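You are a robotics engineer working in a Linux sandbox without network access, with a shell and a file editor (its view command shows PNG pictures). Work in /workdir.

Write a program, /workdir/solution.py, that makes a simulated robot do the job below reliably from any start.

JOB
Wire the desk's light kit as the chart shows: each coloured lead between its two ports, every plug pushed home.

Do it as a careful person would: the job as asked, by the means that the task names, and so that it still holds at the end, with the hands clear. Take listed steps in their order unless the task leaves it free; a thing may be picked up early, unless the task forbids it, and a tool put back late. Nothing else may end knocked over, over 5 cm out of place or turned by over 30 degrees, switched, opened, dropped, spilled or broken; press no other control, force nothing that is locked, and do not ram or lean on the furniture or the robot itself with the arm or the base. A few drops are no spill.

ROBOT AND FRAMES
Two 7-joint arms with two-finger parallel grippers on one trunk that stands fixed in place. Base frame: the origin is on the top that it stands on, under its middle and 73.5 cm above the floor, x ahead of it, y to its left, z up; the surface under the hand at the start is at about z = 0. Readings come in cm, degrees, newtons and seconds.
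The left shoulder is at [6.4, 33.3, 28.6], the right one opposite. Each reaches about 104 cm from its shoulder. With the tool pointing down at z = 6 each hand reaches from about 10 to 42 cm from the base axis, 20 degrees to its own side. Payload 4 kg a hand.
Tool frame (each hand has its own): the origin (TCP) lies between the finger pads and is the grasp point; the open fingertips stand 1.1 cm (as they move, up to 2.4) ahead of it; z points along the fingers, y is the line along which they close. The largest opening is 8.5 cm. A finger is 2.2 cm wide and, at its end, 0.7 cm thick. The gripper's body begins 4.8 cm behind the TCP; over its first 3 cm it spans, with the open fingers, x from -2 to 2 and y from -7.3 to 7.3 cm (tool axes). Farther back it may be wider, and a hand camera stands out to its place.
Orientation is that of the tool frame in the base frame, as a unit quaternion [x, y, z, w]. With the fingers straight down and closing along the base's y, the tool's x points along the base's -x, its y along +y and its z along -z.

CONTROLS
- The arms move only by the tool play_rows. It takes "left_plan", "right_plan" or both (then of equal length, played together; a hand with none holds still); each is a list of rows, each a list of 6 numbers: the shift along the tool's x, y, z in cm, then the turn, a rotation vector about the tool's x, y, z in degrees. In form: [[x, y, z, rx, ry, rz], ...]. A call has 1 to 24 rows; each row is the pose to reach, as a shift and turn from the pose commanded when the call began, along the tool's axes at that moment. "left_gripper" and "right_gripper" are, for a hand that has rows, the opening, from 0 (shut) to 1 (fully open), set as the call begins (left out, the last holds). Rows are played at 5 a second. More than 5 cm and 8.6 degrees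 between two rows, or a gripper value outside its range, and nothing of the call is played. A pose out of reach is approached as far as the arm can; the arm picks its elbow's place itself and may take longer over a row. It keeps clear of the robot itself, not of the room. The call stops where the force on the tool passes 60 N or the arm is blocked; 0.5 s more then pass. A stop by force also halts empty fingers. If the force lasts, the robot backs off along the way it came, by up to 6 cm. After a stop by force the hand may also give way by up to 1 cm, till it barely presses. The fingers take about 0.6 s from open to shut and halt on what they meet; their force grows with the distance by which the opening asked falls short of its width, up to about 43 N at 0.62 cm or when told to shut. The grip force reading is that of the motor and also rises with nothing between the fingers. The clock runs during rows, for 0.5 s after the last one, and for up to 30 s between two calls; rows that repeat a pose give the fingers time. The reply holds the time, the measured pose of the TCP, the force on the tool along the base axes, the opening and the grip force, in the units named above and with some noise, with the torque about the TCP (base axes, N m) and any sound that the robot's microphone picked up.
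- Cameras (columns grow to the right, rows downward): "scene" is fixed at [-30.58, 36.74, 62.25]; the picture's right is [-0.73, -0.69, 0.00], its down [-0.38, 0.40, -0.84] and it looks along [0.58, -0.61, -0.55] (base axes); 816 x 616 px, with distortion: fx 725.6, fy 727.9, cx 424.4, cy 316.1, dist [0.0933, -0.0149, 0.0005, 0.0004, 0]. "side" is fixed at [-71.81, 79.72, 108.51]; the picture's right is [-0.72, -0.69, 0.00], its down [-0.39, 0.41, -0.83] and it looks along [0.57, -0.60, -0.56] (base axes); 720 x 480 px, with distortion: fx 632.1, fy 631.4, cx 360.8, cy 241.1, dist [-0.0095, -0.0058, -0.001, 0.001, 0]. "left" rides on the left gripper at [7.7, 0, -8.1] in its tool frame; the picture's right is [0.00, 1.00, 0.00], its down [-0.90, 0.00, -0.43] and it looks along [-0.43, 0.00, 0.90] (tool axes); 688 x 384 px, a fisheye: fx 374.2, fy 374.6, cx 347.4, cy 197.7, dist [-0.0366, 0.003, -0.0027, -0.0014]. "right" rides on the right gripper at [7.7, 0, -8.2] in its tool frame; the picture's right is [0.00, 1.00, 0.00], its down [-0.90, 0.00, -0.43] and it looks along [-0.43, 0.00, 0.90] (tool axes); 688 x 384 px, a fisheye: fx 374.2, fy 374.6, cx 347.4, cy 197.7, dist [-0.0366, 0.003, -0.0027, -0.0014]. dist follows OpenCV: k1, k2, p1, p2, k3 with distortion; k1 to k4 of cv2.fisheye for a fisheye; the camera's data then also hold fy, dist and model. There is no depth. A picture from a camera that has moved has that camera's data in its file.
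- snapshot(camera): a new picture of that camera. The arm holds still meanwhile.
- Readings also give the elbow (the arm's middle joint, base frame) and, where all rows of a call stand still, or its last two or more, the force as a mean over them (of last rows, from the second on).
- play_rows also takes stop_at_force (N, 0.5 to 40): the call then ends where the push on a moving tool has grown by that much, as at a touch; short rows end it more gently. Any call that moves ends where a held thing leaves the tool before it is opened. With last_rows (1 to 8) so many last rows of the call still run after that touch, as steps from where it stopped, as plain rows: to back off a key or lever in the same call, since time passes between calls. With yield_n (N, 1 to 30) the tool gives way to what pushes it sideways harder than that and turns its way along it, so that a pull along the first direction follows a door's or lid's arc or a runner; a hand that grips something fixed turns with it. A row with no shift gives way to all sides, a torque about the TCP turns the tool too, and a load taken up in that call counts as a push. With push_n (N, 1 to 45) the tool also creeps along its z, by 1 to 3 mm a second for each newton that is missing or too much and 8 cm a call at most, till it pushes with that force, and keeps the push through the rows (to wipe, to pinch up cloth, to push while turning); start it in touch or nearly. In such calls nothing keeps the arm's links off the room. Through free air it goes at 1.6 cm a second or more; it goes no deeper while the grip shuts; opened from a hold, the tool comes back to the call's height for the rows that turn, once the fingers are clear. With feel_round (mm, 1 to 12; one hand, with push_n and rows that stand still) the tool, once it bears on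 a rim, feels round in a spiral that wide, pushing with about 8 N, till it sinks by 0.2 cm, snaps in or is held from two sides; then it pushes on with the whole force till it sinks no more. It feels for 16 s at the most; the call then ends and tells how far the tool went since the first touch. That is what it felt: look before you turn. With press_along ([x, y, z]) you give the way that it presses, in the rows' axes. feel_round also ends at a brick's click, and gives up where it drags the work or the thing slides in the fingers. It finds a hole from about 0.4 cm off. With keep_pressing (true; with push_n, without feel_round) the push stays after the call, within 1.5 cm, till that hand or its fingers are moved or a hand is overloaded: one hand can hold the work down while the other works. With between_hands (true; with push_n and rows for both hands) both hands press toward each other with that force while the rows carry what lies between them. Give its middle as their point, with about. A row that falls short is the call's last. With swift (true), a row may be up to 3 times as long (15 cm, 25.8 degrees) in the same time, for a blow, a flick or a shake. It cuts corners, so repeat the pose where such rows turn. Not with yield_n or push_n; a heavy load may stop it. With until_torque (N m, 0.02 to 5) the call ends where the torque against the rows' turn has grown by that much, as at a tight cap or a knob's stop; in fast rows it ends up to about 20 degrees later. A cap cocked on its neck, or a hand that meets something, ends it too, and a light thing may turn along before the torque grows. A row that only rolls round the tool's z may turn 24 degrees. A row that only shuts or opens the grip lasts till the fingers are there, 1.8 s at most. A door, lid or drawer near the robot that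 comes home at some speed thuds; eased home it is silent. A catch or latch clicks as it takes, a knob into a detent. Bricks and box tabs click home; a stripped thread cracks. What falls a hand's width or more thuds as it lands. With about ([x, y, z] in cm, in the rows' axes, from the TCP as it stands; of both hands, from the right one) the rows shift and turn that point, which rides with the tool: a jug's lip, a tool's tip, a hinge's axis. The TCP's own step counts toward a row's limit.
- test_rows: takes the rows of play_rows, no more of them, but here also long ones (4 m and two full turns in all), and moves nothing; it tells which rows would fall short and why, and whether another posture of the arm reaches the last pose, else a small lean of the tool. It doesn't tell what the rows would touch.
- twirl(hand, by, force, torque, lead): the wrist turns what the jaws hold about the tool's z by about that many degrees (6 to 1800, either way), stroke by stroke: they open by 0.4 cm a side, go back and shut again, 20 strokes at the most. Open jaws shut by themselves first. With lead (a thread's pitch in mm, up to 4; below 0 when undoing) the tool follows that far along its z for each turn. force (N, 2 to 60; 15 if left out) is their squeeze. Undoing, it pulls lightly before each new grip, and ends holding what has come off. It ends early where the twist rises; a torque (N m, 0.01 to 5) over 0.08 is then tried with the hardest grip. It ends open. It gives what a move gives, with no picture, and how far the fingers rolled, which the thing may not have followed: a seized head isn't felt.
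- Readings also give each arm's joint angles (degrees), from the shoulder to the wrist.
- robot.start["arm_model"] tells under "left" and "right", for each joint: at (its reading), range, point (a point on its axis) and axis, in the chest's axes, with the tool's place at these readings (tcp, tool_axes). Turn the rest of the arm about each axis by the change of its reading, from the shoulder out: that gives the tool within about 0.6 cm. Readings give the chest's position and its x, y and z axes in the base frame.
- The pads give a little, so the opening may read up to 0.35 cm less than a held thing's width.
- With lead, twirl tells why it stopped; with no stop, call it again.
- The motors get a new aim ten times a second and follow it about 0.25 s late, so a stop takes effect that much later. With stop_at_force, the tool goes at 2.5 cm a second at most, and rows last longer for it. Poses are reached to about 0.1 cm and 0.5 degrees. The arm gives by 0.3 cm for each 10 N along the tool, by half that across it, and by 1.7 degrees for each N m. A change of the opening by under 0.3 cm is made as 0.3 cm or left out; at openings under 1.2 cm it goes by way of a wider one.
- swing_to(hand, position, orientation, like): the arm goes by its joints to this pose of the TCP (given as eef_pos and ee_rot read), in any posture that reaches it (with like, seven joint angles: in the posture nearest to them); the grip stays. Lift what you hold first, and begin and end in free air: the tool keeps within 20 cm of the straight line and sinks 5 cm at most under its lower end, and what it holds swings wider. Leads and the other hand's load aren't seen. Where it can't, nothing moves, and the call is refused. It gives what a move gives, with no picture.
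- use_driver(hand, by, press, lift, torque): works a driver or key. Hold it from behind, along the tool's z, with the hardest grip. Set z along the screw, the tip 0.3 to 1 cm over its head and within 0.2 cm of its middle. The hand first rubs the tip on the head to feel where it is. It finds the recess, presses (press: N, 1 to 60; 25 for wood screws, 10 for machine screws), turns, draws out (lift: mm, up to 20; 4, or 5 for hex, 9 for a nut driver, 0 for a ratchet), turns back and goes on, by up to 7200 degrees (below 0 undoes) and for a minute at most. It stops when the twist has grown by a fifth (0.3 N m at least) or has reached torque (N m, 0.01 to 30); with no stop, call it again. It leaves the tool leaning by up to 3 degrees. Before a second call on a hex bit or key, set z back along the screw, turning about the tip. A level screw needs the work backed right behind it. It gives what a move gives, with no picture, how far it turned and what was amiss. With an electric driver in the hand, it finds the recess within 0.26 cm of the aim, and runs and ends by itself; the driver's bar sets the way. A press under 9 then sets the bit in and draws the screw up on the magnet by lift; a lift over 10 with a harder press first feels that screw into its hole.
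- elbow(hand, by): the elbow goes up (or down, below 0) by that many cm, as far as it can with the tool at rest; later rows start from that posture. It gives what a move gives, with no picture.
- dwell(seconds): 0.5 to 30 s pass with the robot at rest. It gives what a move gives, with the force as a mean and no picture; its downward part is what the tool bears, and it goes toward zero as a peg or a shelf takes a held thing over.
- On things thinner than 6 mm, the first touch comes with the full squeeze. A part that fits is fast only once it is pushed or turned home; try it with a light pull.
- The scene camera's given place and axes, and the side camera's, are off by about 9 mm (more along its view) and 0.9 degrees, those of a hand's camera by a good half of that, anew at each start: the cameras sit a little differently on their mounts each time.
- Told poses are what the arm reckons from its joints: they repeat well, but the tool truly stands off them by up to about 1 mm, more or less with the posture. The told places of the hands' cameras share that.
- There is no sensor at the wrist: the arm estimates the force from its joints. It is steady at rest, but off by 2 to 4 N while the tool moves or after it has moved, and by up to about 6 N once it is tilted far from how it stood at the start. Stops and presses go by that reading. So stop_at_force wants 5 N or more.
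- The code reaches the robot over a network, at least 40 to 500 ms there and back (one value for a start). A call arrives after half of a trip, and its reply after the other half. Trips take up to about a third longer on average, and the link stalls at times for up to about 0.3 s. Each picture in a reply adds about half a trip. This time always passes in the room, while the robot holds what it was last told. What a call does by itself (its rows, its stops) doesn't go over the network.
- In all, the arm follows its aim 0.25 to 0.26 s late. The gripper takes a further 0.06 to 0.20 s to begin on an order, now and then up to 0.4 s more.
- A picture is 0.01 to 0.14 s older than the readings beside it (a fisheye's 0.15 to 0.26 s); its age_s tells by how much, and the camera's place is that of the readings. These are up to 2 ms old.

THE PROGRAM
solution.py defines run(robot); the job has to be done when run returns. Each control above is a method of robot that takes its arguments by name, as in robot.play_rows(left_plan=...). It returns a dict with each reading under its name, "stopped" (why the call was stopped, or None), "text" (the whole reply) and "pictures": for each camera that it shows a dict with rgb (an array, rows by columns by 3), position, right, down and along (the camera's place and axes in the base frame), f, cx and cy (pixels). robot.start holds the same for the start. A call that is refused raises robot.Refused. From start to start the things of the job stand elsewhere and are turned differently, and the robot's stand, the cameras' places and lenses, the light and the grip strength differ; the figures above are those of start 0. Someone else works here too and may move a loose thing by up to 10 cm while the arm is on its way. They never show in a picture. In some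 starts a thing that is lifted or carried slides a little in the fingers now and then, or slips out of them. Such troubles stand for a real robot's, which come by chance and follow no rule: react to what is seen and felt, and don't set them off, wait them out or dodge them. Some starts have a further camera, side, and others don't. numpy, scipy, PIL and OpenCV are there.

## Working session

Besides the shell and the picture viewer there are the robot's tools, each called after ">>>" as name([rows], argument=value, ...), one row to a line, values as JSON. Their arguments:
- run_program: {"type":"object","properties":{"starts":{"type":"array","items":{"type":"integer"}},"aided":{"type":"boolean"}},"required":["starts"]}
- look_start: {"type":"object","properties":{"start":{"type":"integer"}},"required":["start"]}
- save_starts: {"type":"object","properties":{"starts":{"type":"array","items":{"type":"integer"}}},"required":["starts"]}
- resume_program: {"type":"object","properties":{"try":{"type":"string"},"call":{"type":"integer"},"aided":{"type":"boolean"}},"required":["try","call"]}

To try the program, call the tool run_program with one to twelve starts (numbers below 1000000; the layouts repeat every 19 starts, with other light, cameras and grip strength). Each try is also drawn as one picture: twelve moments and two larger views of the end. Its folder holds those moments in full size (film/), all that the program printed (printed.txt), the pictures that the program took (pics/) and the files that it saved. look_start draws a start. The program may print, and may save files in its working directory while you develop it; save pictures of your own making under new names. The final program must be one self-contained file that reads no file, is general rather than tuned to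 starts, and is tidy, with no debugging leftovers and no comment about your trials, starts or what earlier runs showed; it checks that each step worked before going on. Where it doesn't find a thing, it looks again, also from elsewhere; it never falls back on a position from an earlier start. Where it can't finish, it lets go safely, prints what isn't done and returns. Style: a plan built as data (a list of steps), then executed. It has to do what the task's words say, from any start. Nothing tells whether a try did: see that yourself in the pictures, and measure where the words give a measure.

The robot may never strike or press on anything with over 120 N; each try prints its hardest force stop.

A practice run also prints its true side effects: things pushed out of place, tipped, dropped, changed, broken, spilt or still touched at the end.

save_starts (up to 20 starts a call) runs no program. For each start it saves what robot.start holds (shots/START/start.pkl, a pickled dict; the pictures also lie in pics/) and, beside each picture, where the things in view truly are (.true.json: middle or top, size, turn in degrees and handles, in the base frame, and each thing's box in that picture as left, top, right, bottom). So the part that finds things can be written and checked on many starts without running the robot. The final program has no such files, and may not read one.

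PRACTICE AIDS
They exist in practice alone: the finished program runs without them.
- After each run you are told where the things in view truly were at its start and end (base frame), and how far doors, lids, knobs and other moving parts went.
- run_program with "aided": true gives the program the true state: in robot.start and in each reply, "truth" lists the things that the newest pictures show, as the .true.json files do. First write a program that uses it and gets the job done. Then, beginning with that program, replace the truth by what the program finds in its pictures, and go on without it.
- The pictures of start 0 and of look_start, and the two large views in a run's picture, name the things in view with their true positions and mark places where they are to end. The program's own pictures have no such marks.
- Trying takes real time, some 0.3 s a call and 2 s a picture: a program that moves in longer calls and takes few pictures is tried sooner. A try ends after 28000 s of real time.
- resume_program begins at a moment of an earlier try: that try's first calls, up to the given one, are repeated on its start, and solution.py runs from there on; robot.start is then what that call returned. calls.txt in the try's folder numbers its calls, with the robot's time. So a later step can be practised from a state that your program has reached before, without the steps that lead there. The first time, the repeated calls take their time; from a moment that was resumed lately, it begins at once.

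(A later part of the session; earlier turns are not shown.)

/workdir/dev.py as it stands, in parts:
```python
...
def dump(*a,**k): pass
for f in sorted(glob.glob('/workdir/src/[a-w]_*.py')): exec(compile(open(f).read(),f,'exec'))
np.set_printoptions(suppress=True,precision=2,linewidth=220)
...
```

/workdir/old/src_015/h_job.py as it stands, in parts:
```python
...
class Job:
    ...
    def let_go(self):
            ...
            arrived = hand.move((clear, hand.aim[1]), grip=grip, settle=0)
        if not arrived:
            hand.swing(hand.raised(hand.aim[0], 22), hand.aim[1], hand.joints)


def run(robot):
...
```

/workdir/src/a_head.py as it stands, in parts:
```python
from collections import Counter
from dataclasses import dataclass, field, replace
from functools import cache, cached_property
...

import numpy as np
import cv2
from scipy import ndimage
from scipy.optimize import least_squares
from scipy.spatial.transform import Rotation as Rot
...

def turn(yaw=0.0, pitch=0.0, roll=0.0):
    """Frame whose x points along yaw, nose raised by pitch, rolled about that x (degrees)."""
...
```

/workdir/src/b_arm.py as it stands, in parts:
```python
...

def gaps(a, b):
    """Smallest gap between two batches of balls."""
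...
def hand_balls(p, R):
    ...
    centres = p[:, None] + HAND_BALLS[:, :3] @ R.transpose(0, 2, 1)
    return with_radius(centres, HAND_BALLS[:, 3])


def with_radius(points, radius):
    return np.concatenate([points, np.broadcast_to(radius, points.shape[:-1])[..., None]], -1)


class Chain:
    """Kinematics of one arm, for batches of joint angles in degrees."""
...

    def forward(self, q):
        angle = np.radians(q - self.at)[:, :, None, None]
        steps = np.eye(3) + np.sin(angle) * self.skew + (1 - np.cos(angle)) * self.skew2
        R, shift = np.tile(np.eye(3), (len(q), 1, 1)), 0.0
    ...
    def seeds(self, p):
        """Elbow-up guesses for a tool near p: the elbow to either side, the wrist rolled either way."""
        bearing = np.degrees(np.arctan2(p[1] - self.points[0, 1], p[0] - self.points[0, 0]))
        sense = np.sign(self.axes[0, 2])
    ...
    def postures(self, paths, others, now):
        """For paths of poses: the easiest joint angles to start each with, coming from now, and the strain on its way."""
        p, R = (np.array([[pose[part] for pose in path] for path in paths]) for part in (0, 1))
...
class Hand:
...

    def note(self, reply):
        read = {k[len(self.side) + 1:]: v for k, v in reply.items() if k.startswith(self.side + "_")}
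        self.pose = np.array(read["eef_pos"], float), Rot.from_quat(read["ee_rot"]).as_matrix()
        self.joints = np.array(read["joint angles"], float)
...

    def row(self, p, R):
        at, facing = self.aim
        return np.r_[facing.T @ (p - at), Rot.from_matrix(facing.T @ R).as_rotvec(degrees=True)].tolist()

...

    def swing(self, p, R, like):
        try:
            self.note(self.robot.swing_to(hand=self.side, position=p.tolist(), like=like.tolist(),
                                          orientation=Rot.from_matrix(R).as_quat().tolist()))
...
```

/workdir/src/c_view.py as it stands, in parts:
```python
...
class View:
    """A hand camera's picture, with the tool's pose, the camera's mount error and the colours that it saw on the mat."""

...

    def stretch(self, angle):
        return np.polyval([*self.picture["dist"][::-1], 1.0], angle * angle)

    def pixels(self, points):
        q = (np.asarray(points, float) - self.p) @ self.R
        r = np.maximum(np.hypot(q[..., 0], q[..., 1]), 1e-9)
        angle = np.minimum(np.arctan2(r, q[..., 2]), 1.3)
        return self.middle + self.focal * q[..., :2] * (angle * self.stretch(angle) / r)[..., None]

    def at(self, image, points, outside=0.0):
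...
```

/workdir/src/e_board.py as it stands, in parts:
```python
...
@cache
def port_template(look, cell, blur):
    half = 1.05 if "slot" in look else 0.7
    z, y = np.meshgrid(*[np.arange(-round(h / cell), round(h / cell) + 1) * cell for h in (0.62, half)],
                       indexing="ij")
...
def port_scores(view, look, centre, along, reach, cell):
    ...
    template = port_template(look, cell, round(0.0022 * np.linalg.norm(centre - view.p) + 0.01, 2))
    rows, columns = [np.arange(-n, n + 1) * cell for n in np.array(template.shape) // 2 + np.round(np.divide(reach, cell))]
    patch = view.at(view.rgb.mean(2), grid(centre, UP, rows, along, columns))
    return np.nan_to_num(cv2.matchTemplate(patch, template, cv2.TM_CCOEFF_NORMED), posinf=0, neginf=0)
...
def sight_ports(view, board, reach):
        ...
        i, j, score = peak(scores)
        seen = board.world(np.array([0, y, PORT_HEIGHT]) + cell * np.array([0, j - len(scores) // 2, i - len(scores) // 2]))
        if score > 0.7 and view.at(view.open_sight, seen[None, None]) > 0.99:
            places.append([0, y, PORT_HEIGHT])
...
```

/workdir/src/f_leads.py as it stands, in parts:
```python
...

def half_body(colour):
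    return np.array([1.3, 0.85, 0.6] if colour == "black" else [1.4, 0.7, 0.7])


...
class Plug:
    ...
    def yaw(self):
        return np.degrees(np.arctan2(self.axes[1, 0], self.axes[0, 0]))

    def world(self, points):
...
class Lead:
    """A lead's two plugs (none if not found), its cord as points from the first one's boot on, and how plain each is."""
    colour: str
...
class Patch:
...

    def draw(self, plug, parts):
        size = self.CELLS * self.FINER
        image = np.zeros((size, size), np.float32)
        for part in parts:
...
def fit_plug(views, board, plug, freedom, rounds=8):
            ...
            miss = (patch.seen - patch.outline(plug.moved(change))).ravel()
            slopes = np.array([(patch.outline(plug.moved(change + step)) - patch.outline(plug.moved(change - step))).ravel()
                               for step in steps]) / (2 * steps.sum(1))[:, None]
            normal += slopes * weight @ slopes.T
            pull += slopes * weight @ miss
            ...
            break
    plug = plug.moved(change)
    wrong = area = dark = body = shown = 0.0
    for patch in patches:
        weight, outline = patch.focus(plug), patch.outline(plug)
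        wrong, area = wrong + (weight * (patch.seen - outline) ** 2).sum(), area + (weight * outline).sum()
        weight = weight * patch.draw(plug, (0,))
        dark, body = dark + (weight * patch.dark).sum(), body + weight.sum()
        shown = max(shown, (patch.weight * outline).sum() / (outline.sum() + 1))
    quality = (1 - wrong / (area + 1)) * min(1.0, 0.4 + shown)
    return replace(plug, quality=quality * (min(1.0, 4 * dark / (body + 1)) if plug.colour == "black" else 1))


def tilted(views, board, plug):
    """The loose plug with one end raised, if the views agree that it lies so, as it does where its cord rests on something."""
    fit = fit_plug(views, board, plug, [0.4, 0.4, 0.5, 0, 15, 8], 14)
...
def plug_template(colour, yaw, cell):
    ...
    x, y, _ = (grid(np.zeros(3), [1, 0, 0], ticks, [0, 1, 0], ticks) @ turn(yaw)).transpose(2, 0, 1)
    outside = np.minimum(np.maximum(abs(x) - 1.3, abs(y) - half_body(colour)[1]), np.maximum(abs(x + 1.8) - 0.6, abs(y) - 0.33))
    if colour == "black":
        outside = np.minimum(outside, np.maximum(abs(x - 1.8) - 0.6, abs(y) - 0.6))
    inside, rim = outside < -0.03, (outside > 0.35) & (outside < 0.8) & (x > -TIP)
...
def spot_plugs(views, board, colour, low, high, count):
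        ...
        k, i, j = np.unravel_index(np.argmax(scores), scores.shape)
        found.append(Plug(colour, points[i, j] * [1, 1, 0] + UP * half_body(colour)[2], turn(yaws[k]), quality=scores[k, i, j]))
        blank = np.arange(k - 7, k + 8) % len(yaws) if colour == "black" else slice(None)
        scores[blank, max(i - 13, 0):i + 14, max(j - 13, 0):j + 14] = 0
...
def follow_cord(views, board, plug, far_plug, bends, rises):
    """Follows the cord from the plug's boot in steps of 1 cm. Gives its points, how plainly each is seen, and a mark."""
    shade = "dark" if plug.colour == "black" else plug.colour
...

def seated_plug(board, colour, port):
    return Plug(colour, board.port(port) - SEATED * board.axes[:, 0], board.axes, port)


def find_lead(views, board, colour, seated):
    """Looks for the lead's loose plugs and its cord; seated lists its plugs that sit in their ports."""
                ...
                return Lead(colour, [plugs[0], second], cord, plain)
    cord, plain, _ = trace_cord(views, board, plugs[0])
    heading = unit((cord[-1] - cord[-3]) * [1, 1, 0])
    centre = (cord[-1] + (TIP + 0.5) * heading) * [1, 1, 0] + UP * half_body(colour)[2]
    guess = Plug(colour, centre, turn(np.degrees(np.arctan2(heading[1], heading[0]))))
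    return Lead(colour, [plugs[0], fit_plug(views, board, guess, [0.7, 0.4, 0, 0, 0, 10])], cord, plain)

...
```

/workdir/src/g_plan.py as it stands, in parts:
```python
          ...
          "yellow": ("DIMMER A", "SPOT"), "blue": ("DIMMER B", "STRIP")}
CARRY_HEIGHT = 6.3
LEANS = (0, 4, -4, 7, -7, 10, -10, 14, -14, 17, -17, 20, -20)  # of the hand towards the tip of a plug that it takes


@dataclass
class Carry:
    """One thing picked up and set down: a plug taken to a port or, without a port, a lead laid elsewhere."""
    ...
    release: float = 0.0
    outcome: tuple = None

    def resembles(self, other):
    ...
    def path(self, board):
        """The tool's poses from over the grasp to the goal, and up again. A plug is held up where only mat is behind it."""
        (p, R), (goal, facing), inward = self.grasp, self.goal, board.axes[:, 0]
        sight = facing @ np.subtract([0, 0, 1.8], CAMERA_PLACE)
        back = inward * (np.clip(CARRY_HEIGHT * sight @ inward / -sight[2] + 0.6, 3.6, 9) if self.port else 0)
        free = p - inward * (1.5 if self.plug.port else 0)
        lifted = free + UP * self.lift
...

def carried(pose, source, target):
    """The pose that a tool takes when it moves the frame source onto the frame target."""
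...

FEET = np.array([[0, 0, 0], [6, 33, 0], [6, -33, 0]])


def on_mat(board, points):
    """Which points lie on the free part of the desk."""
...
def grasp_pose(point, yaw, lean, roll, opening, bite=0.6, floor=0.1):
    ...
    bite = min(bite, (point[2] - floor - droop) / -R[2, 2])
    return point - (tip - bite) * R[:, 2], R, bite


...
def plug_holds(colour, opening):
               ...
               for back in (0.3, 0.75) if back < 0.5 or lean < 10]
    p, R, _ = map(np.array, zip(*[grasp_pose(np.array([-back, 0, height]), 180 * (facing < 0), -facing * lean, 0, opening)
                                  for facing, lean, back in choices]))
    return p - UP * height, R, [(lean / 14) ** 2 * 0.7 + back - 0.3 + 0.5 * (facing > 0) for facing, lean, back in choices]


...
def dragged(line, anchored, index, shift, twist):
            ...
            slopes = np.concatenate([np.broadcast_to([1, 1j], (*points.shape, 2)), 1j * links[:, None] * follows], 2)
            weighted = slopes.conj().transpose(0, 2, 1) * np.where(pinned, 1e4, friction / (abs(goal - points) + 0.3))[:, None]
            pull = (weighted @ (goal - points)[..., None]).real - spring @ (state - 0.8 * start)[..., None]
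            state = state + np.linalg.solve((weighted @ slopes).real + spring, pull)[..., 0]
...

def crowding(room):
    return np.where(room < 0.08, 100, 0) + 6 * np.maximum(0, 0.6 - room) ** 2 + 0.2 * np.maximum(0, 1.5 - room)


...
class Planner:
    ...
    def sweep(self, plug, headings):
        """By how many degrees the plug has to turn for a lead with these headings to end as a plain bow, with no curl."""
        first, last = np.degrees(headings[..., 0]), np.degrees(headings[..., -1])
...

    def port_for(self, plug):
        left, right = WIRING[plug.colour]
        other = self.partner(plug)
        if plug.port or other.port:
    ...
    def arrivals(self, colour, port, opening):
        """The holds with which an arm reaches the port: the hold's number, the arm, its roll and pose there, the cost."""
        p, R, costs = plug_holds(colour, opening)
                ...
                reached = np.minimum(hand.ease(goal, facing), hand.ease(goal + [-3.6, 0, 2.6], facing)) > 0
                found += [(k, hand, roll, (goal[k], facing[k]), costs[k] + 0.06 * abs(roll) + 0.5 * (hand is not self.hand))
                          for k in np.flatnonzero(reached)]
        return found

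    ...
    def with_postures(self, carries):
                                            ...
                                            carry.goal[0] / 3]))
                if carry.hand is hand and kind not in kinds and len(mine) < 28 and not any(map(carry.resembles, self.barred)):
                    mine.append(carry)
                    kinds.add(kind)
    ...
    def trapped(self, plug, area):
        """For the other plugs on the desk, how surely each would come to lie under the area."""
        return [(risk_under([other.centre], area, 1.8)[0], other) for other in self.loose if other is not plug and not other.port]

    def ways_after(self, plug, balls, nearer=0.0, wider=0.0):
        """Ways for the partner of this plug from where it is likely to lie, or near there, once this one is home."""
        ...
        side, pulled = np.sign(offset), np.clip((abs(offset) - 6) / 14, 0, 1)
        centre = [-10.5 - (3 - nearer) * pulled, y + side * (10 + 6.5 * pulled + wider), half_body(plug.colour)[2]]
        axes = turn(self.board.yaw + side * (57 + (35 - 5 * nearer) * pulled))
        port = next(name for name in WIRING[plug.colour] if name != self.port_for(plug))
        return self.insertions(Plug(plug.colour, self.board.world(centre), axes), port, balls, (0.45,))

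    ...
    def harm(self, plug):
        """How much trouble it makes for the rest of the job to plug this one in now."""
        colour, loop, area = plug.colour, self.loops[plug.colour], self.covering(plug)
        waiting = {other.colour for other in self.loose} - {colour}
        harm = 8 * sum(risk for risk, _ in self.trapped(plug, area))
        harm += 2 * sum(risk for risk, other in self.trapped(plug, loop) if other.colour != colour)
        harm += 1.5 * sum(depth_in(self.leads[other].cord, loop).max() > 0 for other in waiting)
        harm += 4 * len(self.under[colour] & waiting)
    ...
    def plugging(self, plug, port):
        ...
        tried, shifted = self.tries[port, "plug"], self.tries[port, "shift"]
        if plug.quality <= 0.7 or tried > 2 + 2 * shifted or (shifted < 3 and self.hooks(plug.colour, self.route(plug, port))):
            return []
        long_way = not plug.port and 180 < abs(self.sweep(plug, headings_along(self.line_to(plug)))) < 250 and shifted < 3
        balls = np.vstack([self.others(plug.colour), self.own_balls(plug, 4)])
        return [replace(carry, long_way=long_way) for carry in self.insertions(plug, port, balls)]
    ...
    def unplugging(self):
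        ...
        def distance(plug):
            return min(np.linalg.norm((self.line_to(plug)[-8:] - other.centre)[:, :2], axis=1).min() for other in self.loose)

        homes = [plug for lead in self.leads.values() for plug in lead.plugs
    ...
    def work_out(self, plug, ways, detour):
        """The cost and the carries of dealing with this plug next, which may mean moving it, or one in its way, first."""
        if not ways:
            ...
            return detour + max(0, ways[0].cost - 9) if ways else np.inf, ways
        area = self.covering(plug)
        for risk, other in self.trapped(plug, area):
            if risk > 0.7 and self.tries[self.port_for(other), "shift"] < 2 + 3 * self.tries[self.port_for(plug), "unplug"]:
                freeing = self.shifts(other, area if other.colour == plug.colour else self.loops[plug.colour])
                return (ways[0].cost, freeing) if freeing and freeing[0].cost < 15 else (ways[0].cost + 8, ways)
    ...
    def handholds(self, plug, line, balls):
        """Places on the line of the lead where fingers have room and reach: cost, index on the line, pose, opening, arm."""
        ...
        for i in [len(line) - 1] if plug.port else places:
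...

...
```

```bash
cd /workdir; cat > tidy1.py <<'E'
def sub(f,*pairs):
    p='/workdir/src/'+f; s=open(p).read()
    for a,b in zip(pairs[::2],pairs[1::2]):
        assert s.count(a)==1,(f,a,s.count(a))
        s=s.replace(a,b)
    open(p,'w').write(s)

sub('a_head.py',
'from collections import Counter\n',
'''"""Wires the desk light kit as its chart shows.

The hands' cameras find the board and are calibrated on its ports. Then, till all eight plugs are seen to be home, the
robot looks over the desk, lists the steps of one carry and does them: a plug is taken to its port and pushed in till
it clicks, or a lead that can't be taken as it lies is first laid elsewhere. Lengths are in cm, angles in degrees.
"""
from collections import Counter
''',
'import numpy as np\nimport cv2\n','import cv2\nimport numpy as np\n')

sub('b_arm.py',
'"""For paths of poses: the easiest joint angles to start each with, coming from now, and the strain on its way."""',
'"""For paths of poses: the easiest joint angles to start each with, coming from now, and its strain."""',
'''def gaps(a, b):''','''def with_radius(points, radius):
    return np.concatenate([points, np.broadcast_to(radius, points.shape[:-1])[..., None]], -1)


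def gaps(a, b):''',
'''    return with_radius(centres, HAND_BALLS[:, 3])


def with_radius(points, radius):
    return np.concatenate([points, np.broadcast_to(radius, points.shape[:-1])[..., None]], -1)
''','''    return with_radius(centres, HAND_BALLS[:, 3])
''',
'''    def forward(self, q):
''','''    def forward(self, q):
        """The tool's place and axes, and a point on each joint's axis with its direction."""
''',
'''    def note(self, reply):
''','''    def note(self, reply):
        """Keeps this arm's readings from a reply, and whether a plug was heard to click."""
''',
'''    def row(self, p, R):
''','''    def row(self, p, R):
        """A pose as a shift and turn from the pose last commanded."""
''',
'''    def swing(self, p, R, like):
''','''    def swing(self, p, R, like):
        """Goes to a pose by the joints, in the posture nearest to the one given. True if it arrived."""
''')

sub('c_view.py',
'''"""A hand camera's picture, with the tool's pose, the camera's mount error and the colours that it saw on the mat."""''',
'''"""A hand camera's picture, with the tool's pose, the camera's mount error and the colours seen on the mat."""''',
'''    def stretch(self, angle):
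        return np.polyval([*self.picture["dist"][::-1], 1.0], angle * angle)

    def pixels(self, points):
''','''    def pixels(self, points):
        """Where points of the room show through the fisheye lens."""
''',
'''        return self.middle + self.focal * q[..., :2] * (angle * self.stretch(angle) / r)[..., None]
''','''        stretch = np.polyval([*self.picture["dist"][::-1], 1.0], angle * angle)
        return self.middle + self.focal * q[..., :2] * (angle * stretch / r)[..., None]
''')

sub('e_board.py',
'''def port_template(look, cell, blur):
''','''def port_template(look, cell, blur):
    """How a port looks from the front: a dark hole on a light face, or a light rim on a dark one."""
''',
'''    rows, columns = [np.arange(-n, n + 1) * cell for n in np.array(template.shape) // 2 + np.round(np.divide(reach, cell))]
''','''    halves = np.array(template.shape) // 2 + np.round(np.divide(reach, cell))
    rows, columns = [np.arange(-n, n + 1) * cell for n in halves]
''',
'''        seen = board.world(np.array([0, y, PORT_HEIGHT]) + cell * np.array([0, j - len(scores) // 2, i - len(scores) // 2]))
''','''        middle = len(scores) // 2
        seen = board.world([0, y + cell * (j - middle), PORT_HEIGHT + cell * (i - middle)])
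''')

sub('f_leads.py',
'''def half_body(colour):
''','''def half_body(colour):
    """Half the length, width and height of a plug's body; the black lead has flat USB plugs."""
''',
'''    """A lead's two plugs (none if not found), its cord as points from the first one's boot on, and how plain each is."""''',
'''    """A lead's two plugs (none if not found), its cord's points from the first one on, and how plainly each shows."""''',
'''    def draw(self, plug, parts):
''','''    def draw(self, plug, parts):
        """What some of the plug's parts cover, numbered as in plug_parts."""
''',
'''            slopes = np.array([(patch.outline(plug.moved(change + step)) - patch.outline(plug.moved(change - step))).ravel()
                               for step in steps]) / (2 * steps.sum(1))[:, None]
''','''            ahead, behind = (np.array([patch.outline(plug.moved(change + sign * step)).ravel() for step in steps])
                             for sign in (1, -1))
            slopes = (ahead - behind) / (2 * steps.sum(1))[:, None]
''',
'''    plug = plug.moved(change)
    wrong = area = dark = body = shown = 0.0
''','''    plug = plug.moved(change)
    return replace(plug, quality=fit_quality(patches, plug))


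def fit_quality(patches, plug):
    """How well the plug's outline agrees with the pictures, up to 1; less where it is mostly hidden."""
    wrong = area = dark = body = shown = 0.0
''',
'''    return replace(plug, quality=quality * (min(1.0, 4 * dark / (body + 1)) if plug.colour == "black" else 1))
''','''    return quality * (min(1.0, 4 * dark / (body + 1)) if plug.colour == "black" else 1)
''',
'''"""The loose plug with one end raised, if the views agree that it lies so, as it does where its cord rests on something."""''',
'''"""The loose plug with one end raised, if the views agree that it lies so, as when its cord rests on another."""''',
'''    outside = np.minimum(np.maximum(abs(x) - 1.3, abs(y) - half_body(colour)[1]), np.maximum(abs(x + 1.8) - 0.6, abs(y) - 0.33))
''','''    outside = np.minimum(np.maximum(abs(x) - 1.3, abs(y) - half_body(colour)[1]),
                         np.maximum(abs(x + 1.8) - 0.6, abs(y) - 0.33))
''',
'''        found.append(Plug(colour, points[i, j] * [1, 1, 0] + UP * half_body(colour)[2], turn(yaws[k]), quality=scores[k, i, j]))
''','''        found.append(replace(lying_plug(colour, points[i, j], yaws[k]), quality=scores[k, i, j]))
''',
'''"""Follows the cord from the plug's boot in steps of 1 cm. Gives its points, how plainly each is seen, and a mark."""''',
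'''"""Follows the cord from the plug's boot in steps of 1 cm. Gives its points, how plainly each shows, and a mark."""''',
'''def seated_plug(board, colour, port):
    return Plug(colour, board.port(port) - SEATED * board.axes[:, 0], board.axes, port)


''','',
'''@dataclass
class Lead:''','''def lying_plug(colour, point, yaw):
    return Plug(colour, np.array([point[0], point[1], half_body(colour)[2]]), turn(yaw))


def seated_plug(board, colour, port):
    return Plug(colour, board.port(port) - SEATED * board.axes[:, 0], board.axes, port)


@dataclass
class Lead:''',
'''    cord, plain, _ = trace_cord(views, board, plugs[0])
    heading = unit((cord[-1] - cord[-3]) * [1, 1, 0])
    centre = (cord[-1] + (TIP + 0.5) * heading) * [1, 1, 0] + UP * half_body(colour)[2]
    guess = Plug(colour, centre, turn(np.degrees(np.arctan2(heading[1], heading[0]))))
''','''    # The second plug does not stand out by itself, so it is sought where the cord ends.
    cord, plain, _ = trace_cord(views, board, plugs[0])
    heading = unit((cord[-1] - cord[-3]) * [1, 1, 0])
    guess = lying_plug(colour, cord[-1] + (TIP + 0.5) * heading, bearing_of(heading))
''',
'''        return np.degrees(np.arctan2(self.axes[1, 0], self.axes[0, 0]))
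''','''        return bearing_of(self.axes[:, 0])
''')

sub('a_head.py','''def turn(yaw=0.0''','''def bearing_of(v):
    return np.degrees(np.arctan2(v[1], v[0]))


def turn(yaw=0.0''')
sub('b_arm.py','''np.degrees(np.arctan2(p[1] - self.points[0, 1], p[0] - self.points[0, 0]))''','''bearing_of(p - self.points[0])''')

sub('g_plan.py',
'''    outcome: tuple = None
''','',
'''FEET = np.array([[0, 0, 0], [6, 33, 0], [6, -33, 0]])


''','',
'''CARRY_HEIGHT = 6.3
''','''FEET = np.array([[0, 0, 0], [6, 33, 0], [6, -33, 0]])  # where the robot's mast and arms stand on the desk
CARRY_HEIGHT = 6.3
''',
'''        """The tool's poses from over the grasp to the goal, and up again. A plug is held up where only mat is behind it."""
''','''        """The tool's poses from over the grasp to the goal, and up again.

        Before its port, a plug is held up where the camera sees only mat behind it.
        """
''',
'''    p, R, _ = map(np.array, zip(*[grasp_pose(np.array([-back, 0, height]), 180 * (facing < 0), -facing * lean, 0, opening)
                                  for facing, lean, back in choices]))
    return p - UP * height, R, [(lean / 14) ** 2 * 0.7 + back - 0.3 + 0.5 * (facing > 0) for facing, lean, back in choices]
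''','''    p, R = batch(grasp_pose(np.array([-back, 0, height]), 180 * (facing < 0), -facing * lean, 0, opening)
                 for facing, lean, back in choices)
    costs = [(lean / 14) ** 2 * 0.7 + back - 0.3 + 0.5 * (facing > 0) for facing, lean, back in choices]
    return p - UP * height, R, costs
''',
'''    return point - (tip - bite) * R[:, 2], R, bite
''','''    return point - (tip - bite) * R[:, 2], R
''',
'''def carried(pose, source, target):''','''def batch(poses):
    """Poses as an array of places and an array of axes."""
    return map(np.array, zip(*poses))


def carried(pose, source, target):''',
'''            weighted = slopes.conj().transpose(0, 2, 1) * np.where(pinned, 1e4, friction / (abs(goal - points) + 0.3))[:, None]
''','''            weights = np.where(pinned, 1e4, friction / (abs(goal - points) + 0.3))
            weighted = slopes.conj().transpose(0, 2, 1) * weights[:, None]
''',
'''def crowding(room):
''','''def crowding(room):
    """The cost of a grasp that leaves the fingers this much room; 100 and more rules it out."""
''',
'''"""By how many degrees the plug has to turn for a lead with these headings to end as a plain bow, with no curl."""''',
'''"""How far the plug has to turn for a lead with these headings to end as a plain bow, with no curl."""''',
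'''    def port_for(self, plug):
''','''    def port_for(self, plug):
        """Which of its lead's two ports the plug goes to: the one left free, else the one on its own side."""
''',
'''"""The holds with which an arm reaches the port: the hold's number, the arm, its roll and pose there, the cost."""''',
'''"""The holds with which an arm reaches the port: the hold's number, the arm, its roll and pose, the cost."""''',
'''                found += [(k, hand, roll, (goal[k], facing[k]), costs[k] + 0.06 * abs(roll) + 0.5 * (hand is not self.hand))
                          for k in np.flatnonzero(reached)]
''','''                extra = 0.06 * abs(roll) + 0.5 * (hand is not self.hand)
                found += [(k, hand, roll, (goal[k], facing[k]), costs[k] + extra) for k in np.flatnonzero(reached)]
''',
'''                if carry.hand is hand and kind not in kinds and len(mine) < 28 and not any(map(carry.resembles, self.barred)):
''','''                wanted = carry.hand is hand and kind not in kinds and len(mine) < 28
                if wanted and not any(map(carry.resembles, self.barred)):
''',
'''        return [(risk_under([other.centre], area, 1.8)[0], other) for other in self.loose if other is not plug and not other.port]
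''','''        return [(risk_under([other.centre], area, 1.8)[0], other)
                for other in self.loose if other is not plug and not other.port]
''',
'''        centre = [-10.5 - (3 - nearer) * pulled, y + side * (10 + 6.5 * pulled + wider), half_body(plug.colour)[2]]
        axes = turn(self.board.yaw + side * (57 + (35 - 5 * nearer) * pulled))
''','''        place = self.board.world([-10.5 - (3 - nearer) * pulled, y + side * (10 + 6.5 * pulled + wider), 0])
        yaw = self.board.yaw + side * (57 + (35 - 5 * nearer) * pulled)
''',
'''self.insertions(Plug(plug.colour, self.board.world(centre), axes), port, balls, (0.45,))''',
'''self.insertions(lying_plug(plug.colour, place, yaw), port, balls, (0.45,))''',
'''        if plug.quality <= 0.7 or tried > 2 + 2 * shifted or (shifted < 3 and self.hooks(plug.colour, self.route(plug, port))):
            return []
        long_way = not plug.port and 180 < abs(self.sweep(plug, headings_along(self.line_to(plug)))) < 250 and shifted < 3
''','''        hooking = shifted < 3 and self.hooks(plug.colour, self.route(plug, port))
        if plug.quality <= 0.7 or tried > 2 + 2 * shifted or hooking:
            return []
        sweep = self.sweep(plug, headings_along(self.line_to(plug)))
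        long_way = not plug.port and 180 < abs(sweep) < 250 and shifted < 3
''',
'''            return min(np.linalg.norm((self.line_to(plug)[-8:] - other.centre)[:, :2], axis=1).min() for other in self.loose)
''','''            leg = self.line_to(plug)[-8:, :2]
            return min(np.linalg.norm(leg - other.centre[:2], axis=1).min() for other in self.loose)
''',
'''"""The cost and the carries of dealing with this plug next, which may mean moving it, or one in its way, first."""''',
'''"""The cost and the carries of taking on this plug next, which may mean moving it, or one in its way, first."""''',
'''        area = self.covering(plug)
        for risk, other in self.trapped(plug, area):
            if risk > 0.7 and self.tries[self.port_for(other), "shift"] < 2 + 3 * self.tries[self.port_for(plug), "unplug"]:
''','''        area, patience = self.covering(plug), 2 + 3 * self.tries[self.port_for(plug), "unplug"]
        for risk, other in self.trapped(plug, area):
            if risk > 0.7 and self.tries[self.port_for(other), "shift"] < patience:
''',
'''"""Places on the line of the lead where fingers have room and reach: cost, index on the line, pose, opening, arm."""''',
'''"""Places on the lead's line where fingers have room and reach: cost, index on the line, pose, opening, arm."""''',
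'''            heading = bodies[i].axes[:, 0] if i in bodies else line[i + 1] - line[i - 1]
            yaw = np.degrees(np.arctan2(heading[1], heading[0]))
''','''            yaw = bodies[i].yaw if i in bodies else bearing_of(line[i + 1] - line[i - 1])
''',
'''            p, R, _ = map(np.array, zip(*[grasp_pose(line[i], yaw + flip, lean, roll, opening, *depth)
                                          for flip, lean, roll in choices]))
            costs = crowding(clearance(p, R, opening, balls) - 0.1) + 0.8 * (i not in bodies) + 0.08 * (len(line) - i) \\
                + 3 * (line[i, 2] > 1) + [(lean / 14) ** 2 + 0.15 * abs(roll) + 100 * (abs(lean) + abs(roll) > 30)
                                          + 0.4 * (np.cos(np.radians(yaw + flip)) > 0.5) for flip, lean, roll in choices]
            for hand in self.hands:
                ease = hand.ease_from_above(p, R)
                found += [(costs[k] + 0.15 * max(0, 3 - ease[k]) ** 2 + 0.5 * (hand is not self.hand), i, (p[k], R[k]), opening, hand)
                          for k in np.flatnonzero((costs < 50) & (ease > 0))]
''','''            p, R = batch(grasp_pose(line[i], yaw + flip, lean, roll, opening, *depth) for flip, lean, roll in choices)
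            costs = crowding(clearance(p, R, opening, balls) - 0.1)
            costs += 0.8 * (i not in bodies) + 0.08 * (len(line) - i) + 3 * (line[i, 2] > 1)
            costs += [(lean / 14) ** 2 + 0.15 * abs(roll) + 100 * (abs(lean) + abs(roll) > 30)
                      + 0.4 * (np.cos(np.radians(yaw + flip)) > 0.5) for flip, lean, roll in choices]
            for hand in self.hands:
                ease = hand.ease_from_above(p, R)
                extra = 0.15 * np.maximum(0, 3 - ease) ** 2 + 0.5 * (hand is not self.hand)
                found += [(costs[k] + extra[k], i, (p[k], R[k]), opening, hand)
                          for k in np.flatnonzero((costs < 50) & (ease > 0))]
''',
'''"""Moves of the lead picked by chance, that an arm can make: the carry, its index on the line, its shift and twist."""''',
'''"""Moves of the lead that an arm can make, picked by chance: the carry, its index, its shift and twist."""''',
'''        odds = np.exp(-np.array([hold[0] for hold in holds]) / 2)
''','''        odds = np.exp(-np.array([hold[0] for hold in holds]) / 2)
        rise = 0.15 - bool(plug.port) * (PORT_HEIGHT - half_body(plug.colour)[2])
''',
'''            shift, twist = self.chance.uniform(2, 14) * np.exp(2j * np.pi * self.chance.random()), self.chance.normal(0, 22)
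            place = line[i] + [shift.real, shift.imag, 0.15 - bool(plug.port) * (PORT_HEIGHT - half_body(plug.colour)[2])]
''','''            shift = self.chance.uniform(2, 14) * np.exp(2j * np.pi * self.chance.random())
            twist = self.chance.normal(0, 22)
            place = line[i] + [shift.real, shift.imag, rise]
''',
'''                    carry = Carry(body or plug, grasp, opening, goal, cost + 0.12 * abs(shift) + 0.01 * abs(twist), hand,
                                  0.8 if overhead or plug.port else 2.5, cord_point=None if body else line[i])
''','''                    carry = Carry(body or plug, grasp, opening, goal, cost + 0.12 * abs(shift) + 0.01 * abs(twist),
                                  hand, 0.8 if overhead or plug.port else 2.5, cord_point=None if body else line[i])
''',
'''        p, R = (np.array([x]) for x in grasp_pose(plug.centre, plug.yaw + 180, 0, 0, 2.8)[:2])
''','''        p, R = batch([grasp_pose(plug.centre, plug.yaw + 180, 0, 0, 2.8)])
''',
'''        """What is wrong with each of the ways in which the lead could come to lie, apart from its plug's place."""
''','''        """What is wrong with each of the ways in which the lead could come to lie, apart from its plug's place.

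        In turn: lying across other leads, hardly having moved, curls, kinks, a long turn to the port, leaving the mat,
        the other plug coming close to the board, and either plug lying where a lead is going to run.
        """
''',
'''        costs = 0.25 * np.minimum(crossings.sum(1), 8) + 3 * np.maximum(0, 2.5 - np.linalg.norm(lines[:, -1] - plug.centre, axis=1))
''','''        costs = 0.25 * np.minimum(crossings.sum(1), 8)
        costs += 3 * np.maximum(0, 2.5 - np.linalg.norm(lines[:, -1] - plug.centre, axis=1))
''',
'''        costs += 1.5 * np.maximum(0, self.board.local(lines[:, 0])[:, 0] - max(-5, self.board.local(partner.centre)[0] + 0.2))
        areas = [(0.4, self.loops[other]) for other in {x.colour for x in self.loose} - {plug.colour}]
        for (weight, area), end in product(areas + [(4.6, avoid)] * (avoid is not None), (-1,) if partner.home else (-1, 0)):
''','''        closest = max(-5, self.board.local(partner.centre)[0] + 0.2)
        costs += 1.5 * np.maximum(0, self.board.local(lines[:, 0])[:, 0] - closest)
        areas = [(0.4, self.loops[other]) for other in {x.colour for x in self.loose} - {plug.colour}]
        areas += [] if avoid is None else [(4.6, avoid)]
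        for (weight, area), end in product(areas, (-1,) if partner.home else (-1, 0)):
''',
'''Plug(colour, lines[k, -1] * [1, 1, 0] + UP * half_body(colour)[2], turn(np.degrees(headings[k, -1])))''',
'''lying_plug(colour, lines[k, -1], np.degrees(headings[k, -1]))''',
''', outcome=(laid.centre, round(laid.yaw), prospects[spot], costs[k] - carries[k].cost, tightest[k])''','',
'''"""The shift with a cost for what the fingers would run into, and with the widest opening that they can let go by."""''',
'''"""The shift with a cost for what the fingers would run into, and the widest opening that they can let go by."""''',
'''map(np.array, zip(*spread(carry.path(self.board)[3:-1], 1.5, 20)))''','''batch(spread(carry.path(self.board)[3:-1], 1.5, 20))''',
'''        """How much trouble it makes for the rest of the job to plug this one in now."""
''','''        """How much trouble it makes for the rest of the job to plug this one in now.

        In turn: covering loose plugs now or later, covering cords, being pulled from under other leads, cutting them
        off from their ports, and leaving its own other plug hard to take.
        """
''')

sub('h_job.py',
'''MOST_CARRIES = 45
''','''MOST_CARRIES, MOST_SETBACKS = 45, 30
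''',
'''            shown = ((abs(across) < 1.1 * ahead) & (abs(down) < 0.48 * ahead) & (np.linalg.norm(rays, axis=2) < 32)).sum(1)
''','''            in_picture = (abs(across) < 1.1 * ahead) & (abs(down) < 0.48 * ahead)
            shown = (in_picture & (np.linalg.norm(rays, axis=2) < 32)).sum(1)
''',
'''        """The plugs of this colour that are seen in their ports."""
''','''        """The plugs of this colour that are seen in their ports.

        One that clicked is home unless it has backed out since; any other has to be seen fully in.
        """
''',
'''            if self.clicked.get(port) is None and port in self.clicked:
''','''            if port in self.clicked and self.clicked[port] is None:
''',
'''        self.tries[planner.port_for(first.plug), "plug" if first.port else "unplug" if first.plug.home else "shift"] += 1
''','''        kind = "plug" if first.port else "unplug" if first.plug.home else "shift"
        self.tries[planner.port_for(first.plug), kind] += 1
''',
'''        log('OUTCOME', first.outcome, round(np.degrees(Rot.from_matrix(first.goal[1] @ first.grasp[1].T).as_rotvec()[2])), bool(planner.partner(first.plug).port), first.lift) if not first.port else 0
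''','',
'''            require(plug.quality > 0.65 and np.linalg.norm(plug.centre - old.centre) < 0.9, "the plug is not where it was")
''','''            moved = np.linalg.norm(plug.centre - old.centre)
            require(plug.quality > 0.65 and moved < 0.9, "the plug is not where it was")
''',
'''    def pinch(self):
''','''    def pinch(self):
        """Lowers the fingers round the plug or cord and shuts them."""
''',
'''    def has_hold(self):
''','''    def has_hold(self):
        """Whether the opening is that of the plug or cord that should be in the fingers."""
''',
'''        self.barred += [] if arrived else [self.carry]
        require(arrived, "the lead is caught, or the arm can't go on")
''','''        if not arrived:
            self.barred.append(self.carry)
            raise Setback("the lead is caught, or the arm can't go on")
''',
'''    def set_down(self):
''','''    def set_down(self):
        """Lays the lead on the desk; the next survey shows how it came to lie."""
''',
'''"""Looks how the plug sits in the fingers. Gives the tool pose at which it is home, with its nose raised by pitch."""''',
'''"""Looks how the plug sits in the fingers. Gives the tool pose at which it is home, its nose up by pitch."""''',
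'''            require(hand.move((seat - (short() + 2.5) * inward, R), lookout, step=0.4, stop_at_force=30), "the plug is stuck")
''','''            drawn_out = seat - (short() + 2.5) * inward, R
            require(hand.move(drawn_out, lookout, step=0.4, stop_at_force=30), "the plug is stuck")
''',
'''    recovery = [(job.put_back,), (job.let_go,), (job.survey,), (job.decide,)]
''','''    letting_go = [(job.put_back,), (job.let_go,)]
    recovery = letting_go + [(job.survey,), (job.decide,)]
''',
'''            plan = list(recovery if setbacks < 30 else recovery[:2] if setbacks == 30 else [])
            if not job.calibrated:
                plan = list(opening) if setbacks < 3 else []
''','''            if not job.calibrated:
                plan = list(opening) if setbacks < 3 else []
            elif setbacks < MOST_SETBACKS:
                plan = list(recovery)
            else:
                plan = list(letting_go) if setbacks == MOST_SETBACKS else []
''')
E
diff -rq src old/src_019; python tidy1.py && python build.py final && python unused.py && awk 'length>120 {print FNR": "$0}' solution.py; python build.py; cat dev.py | head -30
```

```text
1585 lines
def run
1628 lines
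import pickle,sys,os,glob,time
def log(*a): print(*a)
def dump(*a,**k): pass
for f in sorted(glob.glob('/workdir/src/[a-w]_*.py')): exec(compile(open(f).read(),f,'exec'))
np.set_printoptions(suppress=True,precision=2,linewidth=220)
def shots(run):
    d=f'/workdir/runs/{run}/'
    if os.path.exists(d+'shots.pkl'): return pickle.load(open(d+'shots.pkl','rb'))
    S=[];f=open(d+'shots.stream','rb')
    while True:
        try: s=pickle.load(f)
        except Exception: return S
        s['pic']['rgb']=cv2.imdecode(s['pic']['rgb'],1);S.append(s)
def mk(s,m=None): return View(s['pic'],s['pose'],s['width'],s.get('mount',np.zeros(6)) if m is None else m,s.get('mat',np.array([[160,182,160.]])))
def u8(a): return np.clip(a,0,255).astype(np.uint8)
def tile(ims,cols,name='v/a.png'):
    ims=[u8(i) if i.ndim==3 else np.dstack([u8(i)]*3) for i in ims]
    h=max(i.shape[0] for i in ims);w=max(i.shape[1] for i in ims)
    ims=[np.pad(i,((0,h-i.shape[0]+2),(0,w-i.shape[1]+2),(0,0))) for i in ims]
    while len(ims)%cols: ims.append(ims[0]*0)
    cv2.imwrite('/workdir/'+name,np.vstack([np.hstack(ims[k:k+cols]) for k in range(0,len(ims),cols)])[:,:,::-1])
def things(t): return t['things'] if isinstance(t,dict) else (t or [])
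def overlay(v,leads,sc=1):
    im=cv2.resize(u8(v.rgb),None,fx=sc,fy=sc,interpolation=cv2.INTER_CUBIC)
    def P(p): return (v.pixels(p)+.5)*sc-.5
    for L in leads:
        for p in L.plugs:
            for part in plug_parts(p.colour)[:3]:
                cv2.polylines(im,[cv2.convexHull(np.round(P(p.world(part))*16).astype(np.int32))],True,(255,0,255),1,cv2.LINE_AA,4)
        for q in (P(L.cord) if len(L.cord) else []): cv2.circle(im,tuple(np.round(q*16).astype(int).tolist()),24,(255,255,255),-1,cv2.LINE_AA,4)
```

```bash
cd /workdir; sed -i 's/,c.outcome)/)/' t16.py; cat > t42.py <<'E'
import sys,glob,pickle,re,types,numpy as np,cv2
from collections import Counter
def load(d,name):
    m=types.ModuleType(name);sys.modules[name]=m;m.log=lambda *a:0;m.dump=lambda *a:0
    for f in sorted(glob.glob(d+'/[a-w]_*.py')): exec(compile(open(f).read(),f,'exec'),m.__dict__)
    return m
A,B=load('old/src_019','A'),load('src','B')
from dev import shots
class Rb: start=pickle.load(open('shots/0/start.pkl','rb'))
def state(M,run,S,idx):
    J=M.Job(Rb);J.calibrated=J.hands
    for h in J.hands: h.board=M.Board(*[s for s in S[:max(idx)+1] if s['side']==h.side and s['board']][-1]['board'])
    for h in J.hands:
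        if h.side==S[idx[0]]['side']: J.hand=h;h.joints=S[idx[-1]]['q']
        else: h.joints=h.rest_joints
    V=[M.View(S[k]['pic'],S[k]['pose'],S[k]['width'],S[k]['mount'],S[k]['mat']) for k in idx]
    J.leads={c:M.find_lead(V,J.hand.board,c,J.plugged(V,c)) for c in M.WIRING}
    for L in J.leads.values():
        for p in L.plugs: p.home=bool(p.port)
    f={c:L for c,L in J.leads.items() if L.plugs}
    J.under={c:{o for o in f if o!=c and M.lies_under(V,f[c],f[o])} for c in f}
    w=M.Planner(J.hands,J.hand,J.leads,J.under,Counter(),[]).choose()
    x=np.concatenate([np.r_[p.centre,p.axes.ravel(),p.quality] for L in J.leads.values() for p in L.plugs]+[L.cord.ravel() for L in J.leads.values()])
    y=np.concatenate([np.r_[c.grasp[0],c.goal[0],c.cost,c.posture,c.release] for c in w[:4]]+[[0]])
    return x,y,w
for run in sys.argv[1:]:
    S=shots(run);g=[];groups=[]
    for k,s in enumerate(S):
        if s['tag']=='survey': g.append(k)
        elif g: groups.append(g);g=[]
    for idx in groups[::2]:
        (x,y,w),(x2,y2,_)=state(A,run,S,idx),state(B,run,S,idx)
        print(run,idx,w[0].port if w else '-',abs(x-x2).max() if x.shape==x2.shape else 'SHAPE',abs(y-y2).max() if y.shape==y2.shape else 'SHAPE',flush=True)
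    P=[(k,s) for k,s in enumerate(S) if s['tag']=='view_ports'][:4]
    for k,s in P:
        r=[M.sight_ports(M.View(s['pic'],s['pose'],s['width'],s['mount'],s['mat']),M.Board(*s['board']),2.0)[1] for M in (A,B)]
        assert np.allclose(*r)
E
(timeout 550 python t42.py 020_start12 > v/r1.txt 2>&1 &) ; timeout 550 python t42.py 019_start302 020_start11 > v/r2.txt 2>&1; cat v/r1.txt v/r2.txt | awk '{printf "%s | ", $0} END {print ""}' | sed 's/0[12][09]_start//g'
```

```text
12 [13, 14] STRIP 0.0 0.0 | 12 [19, 20] STRIP 0.0 0.0 | 12 [26, 27] STRIP 0.0 0.0 | 12 [33, 34] DIMMER B 0.0 0.0 | 12 [40, 41] SPOT 0.0 0.0 | 12 [47, 48] SPOT 0.0 0.0 | 12 [54, 55] POWER 12 V 0.0 0.0 | 12 [62, 63] SPOT 0.0 0.0 | 12 [76, 77] SPOT 0.0 0.0 | 302 [13, 14] STRIP 0.0 0.0 | 302 [21, 22] DIMMER A 0.0 0.0 | 302 [29, 30] None 0.0 0.0 | 302 [35, 36] PAD 0.0 0.0 | 302 [42, 43] None 0.0 0.0 | 302 [49, 50] POWER USB 0.0 0.0 | 11 [13, 14] STRIP 0.0 0.0 | 11 [19, 20] STRIP 0.0 0.0 | 11 [27, 28] DIMMER B 0.0 0.0 | 11 [35, 36] None 0.0 0.0 | 11 [42, 43] None 0.0 0.0 | 11 [49, 50] DIMMER A 0.0 0.0 | 11 [56, 57] None 0.0 0.0 | 11 [62, 63] SPOT 0.0 0.0 | 
```

```bash
cd /workdir; cp -r src old/src_021; python build.py; cp solution.py old/solution_021.py; grep -c "shuffle\|truth" solution.py
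```

```text
1628 lines
2
```

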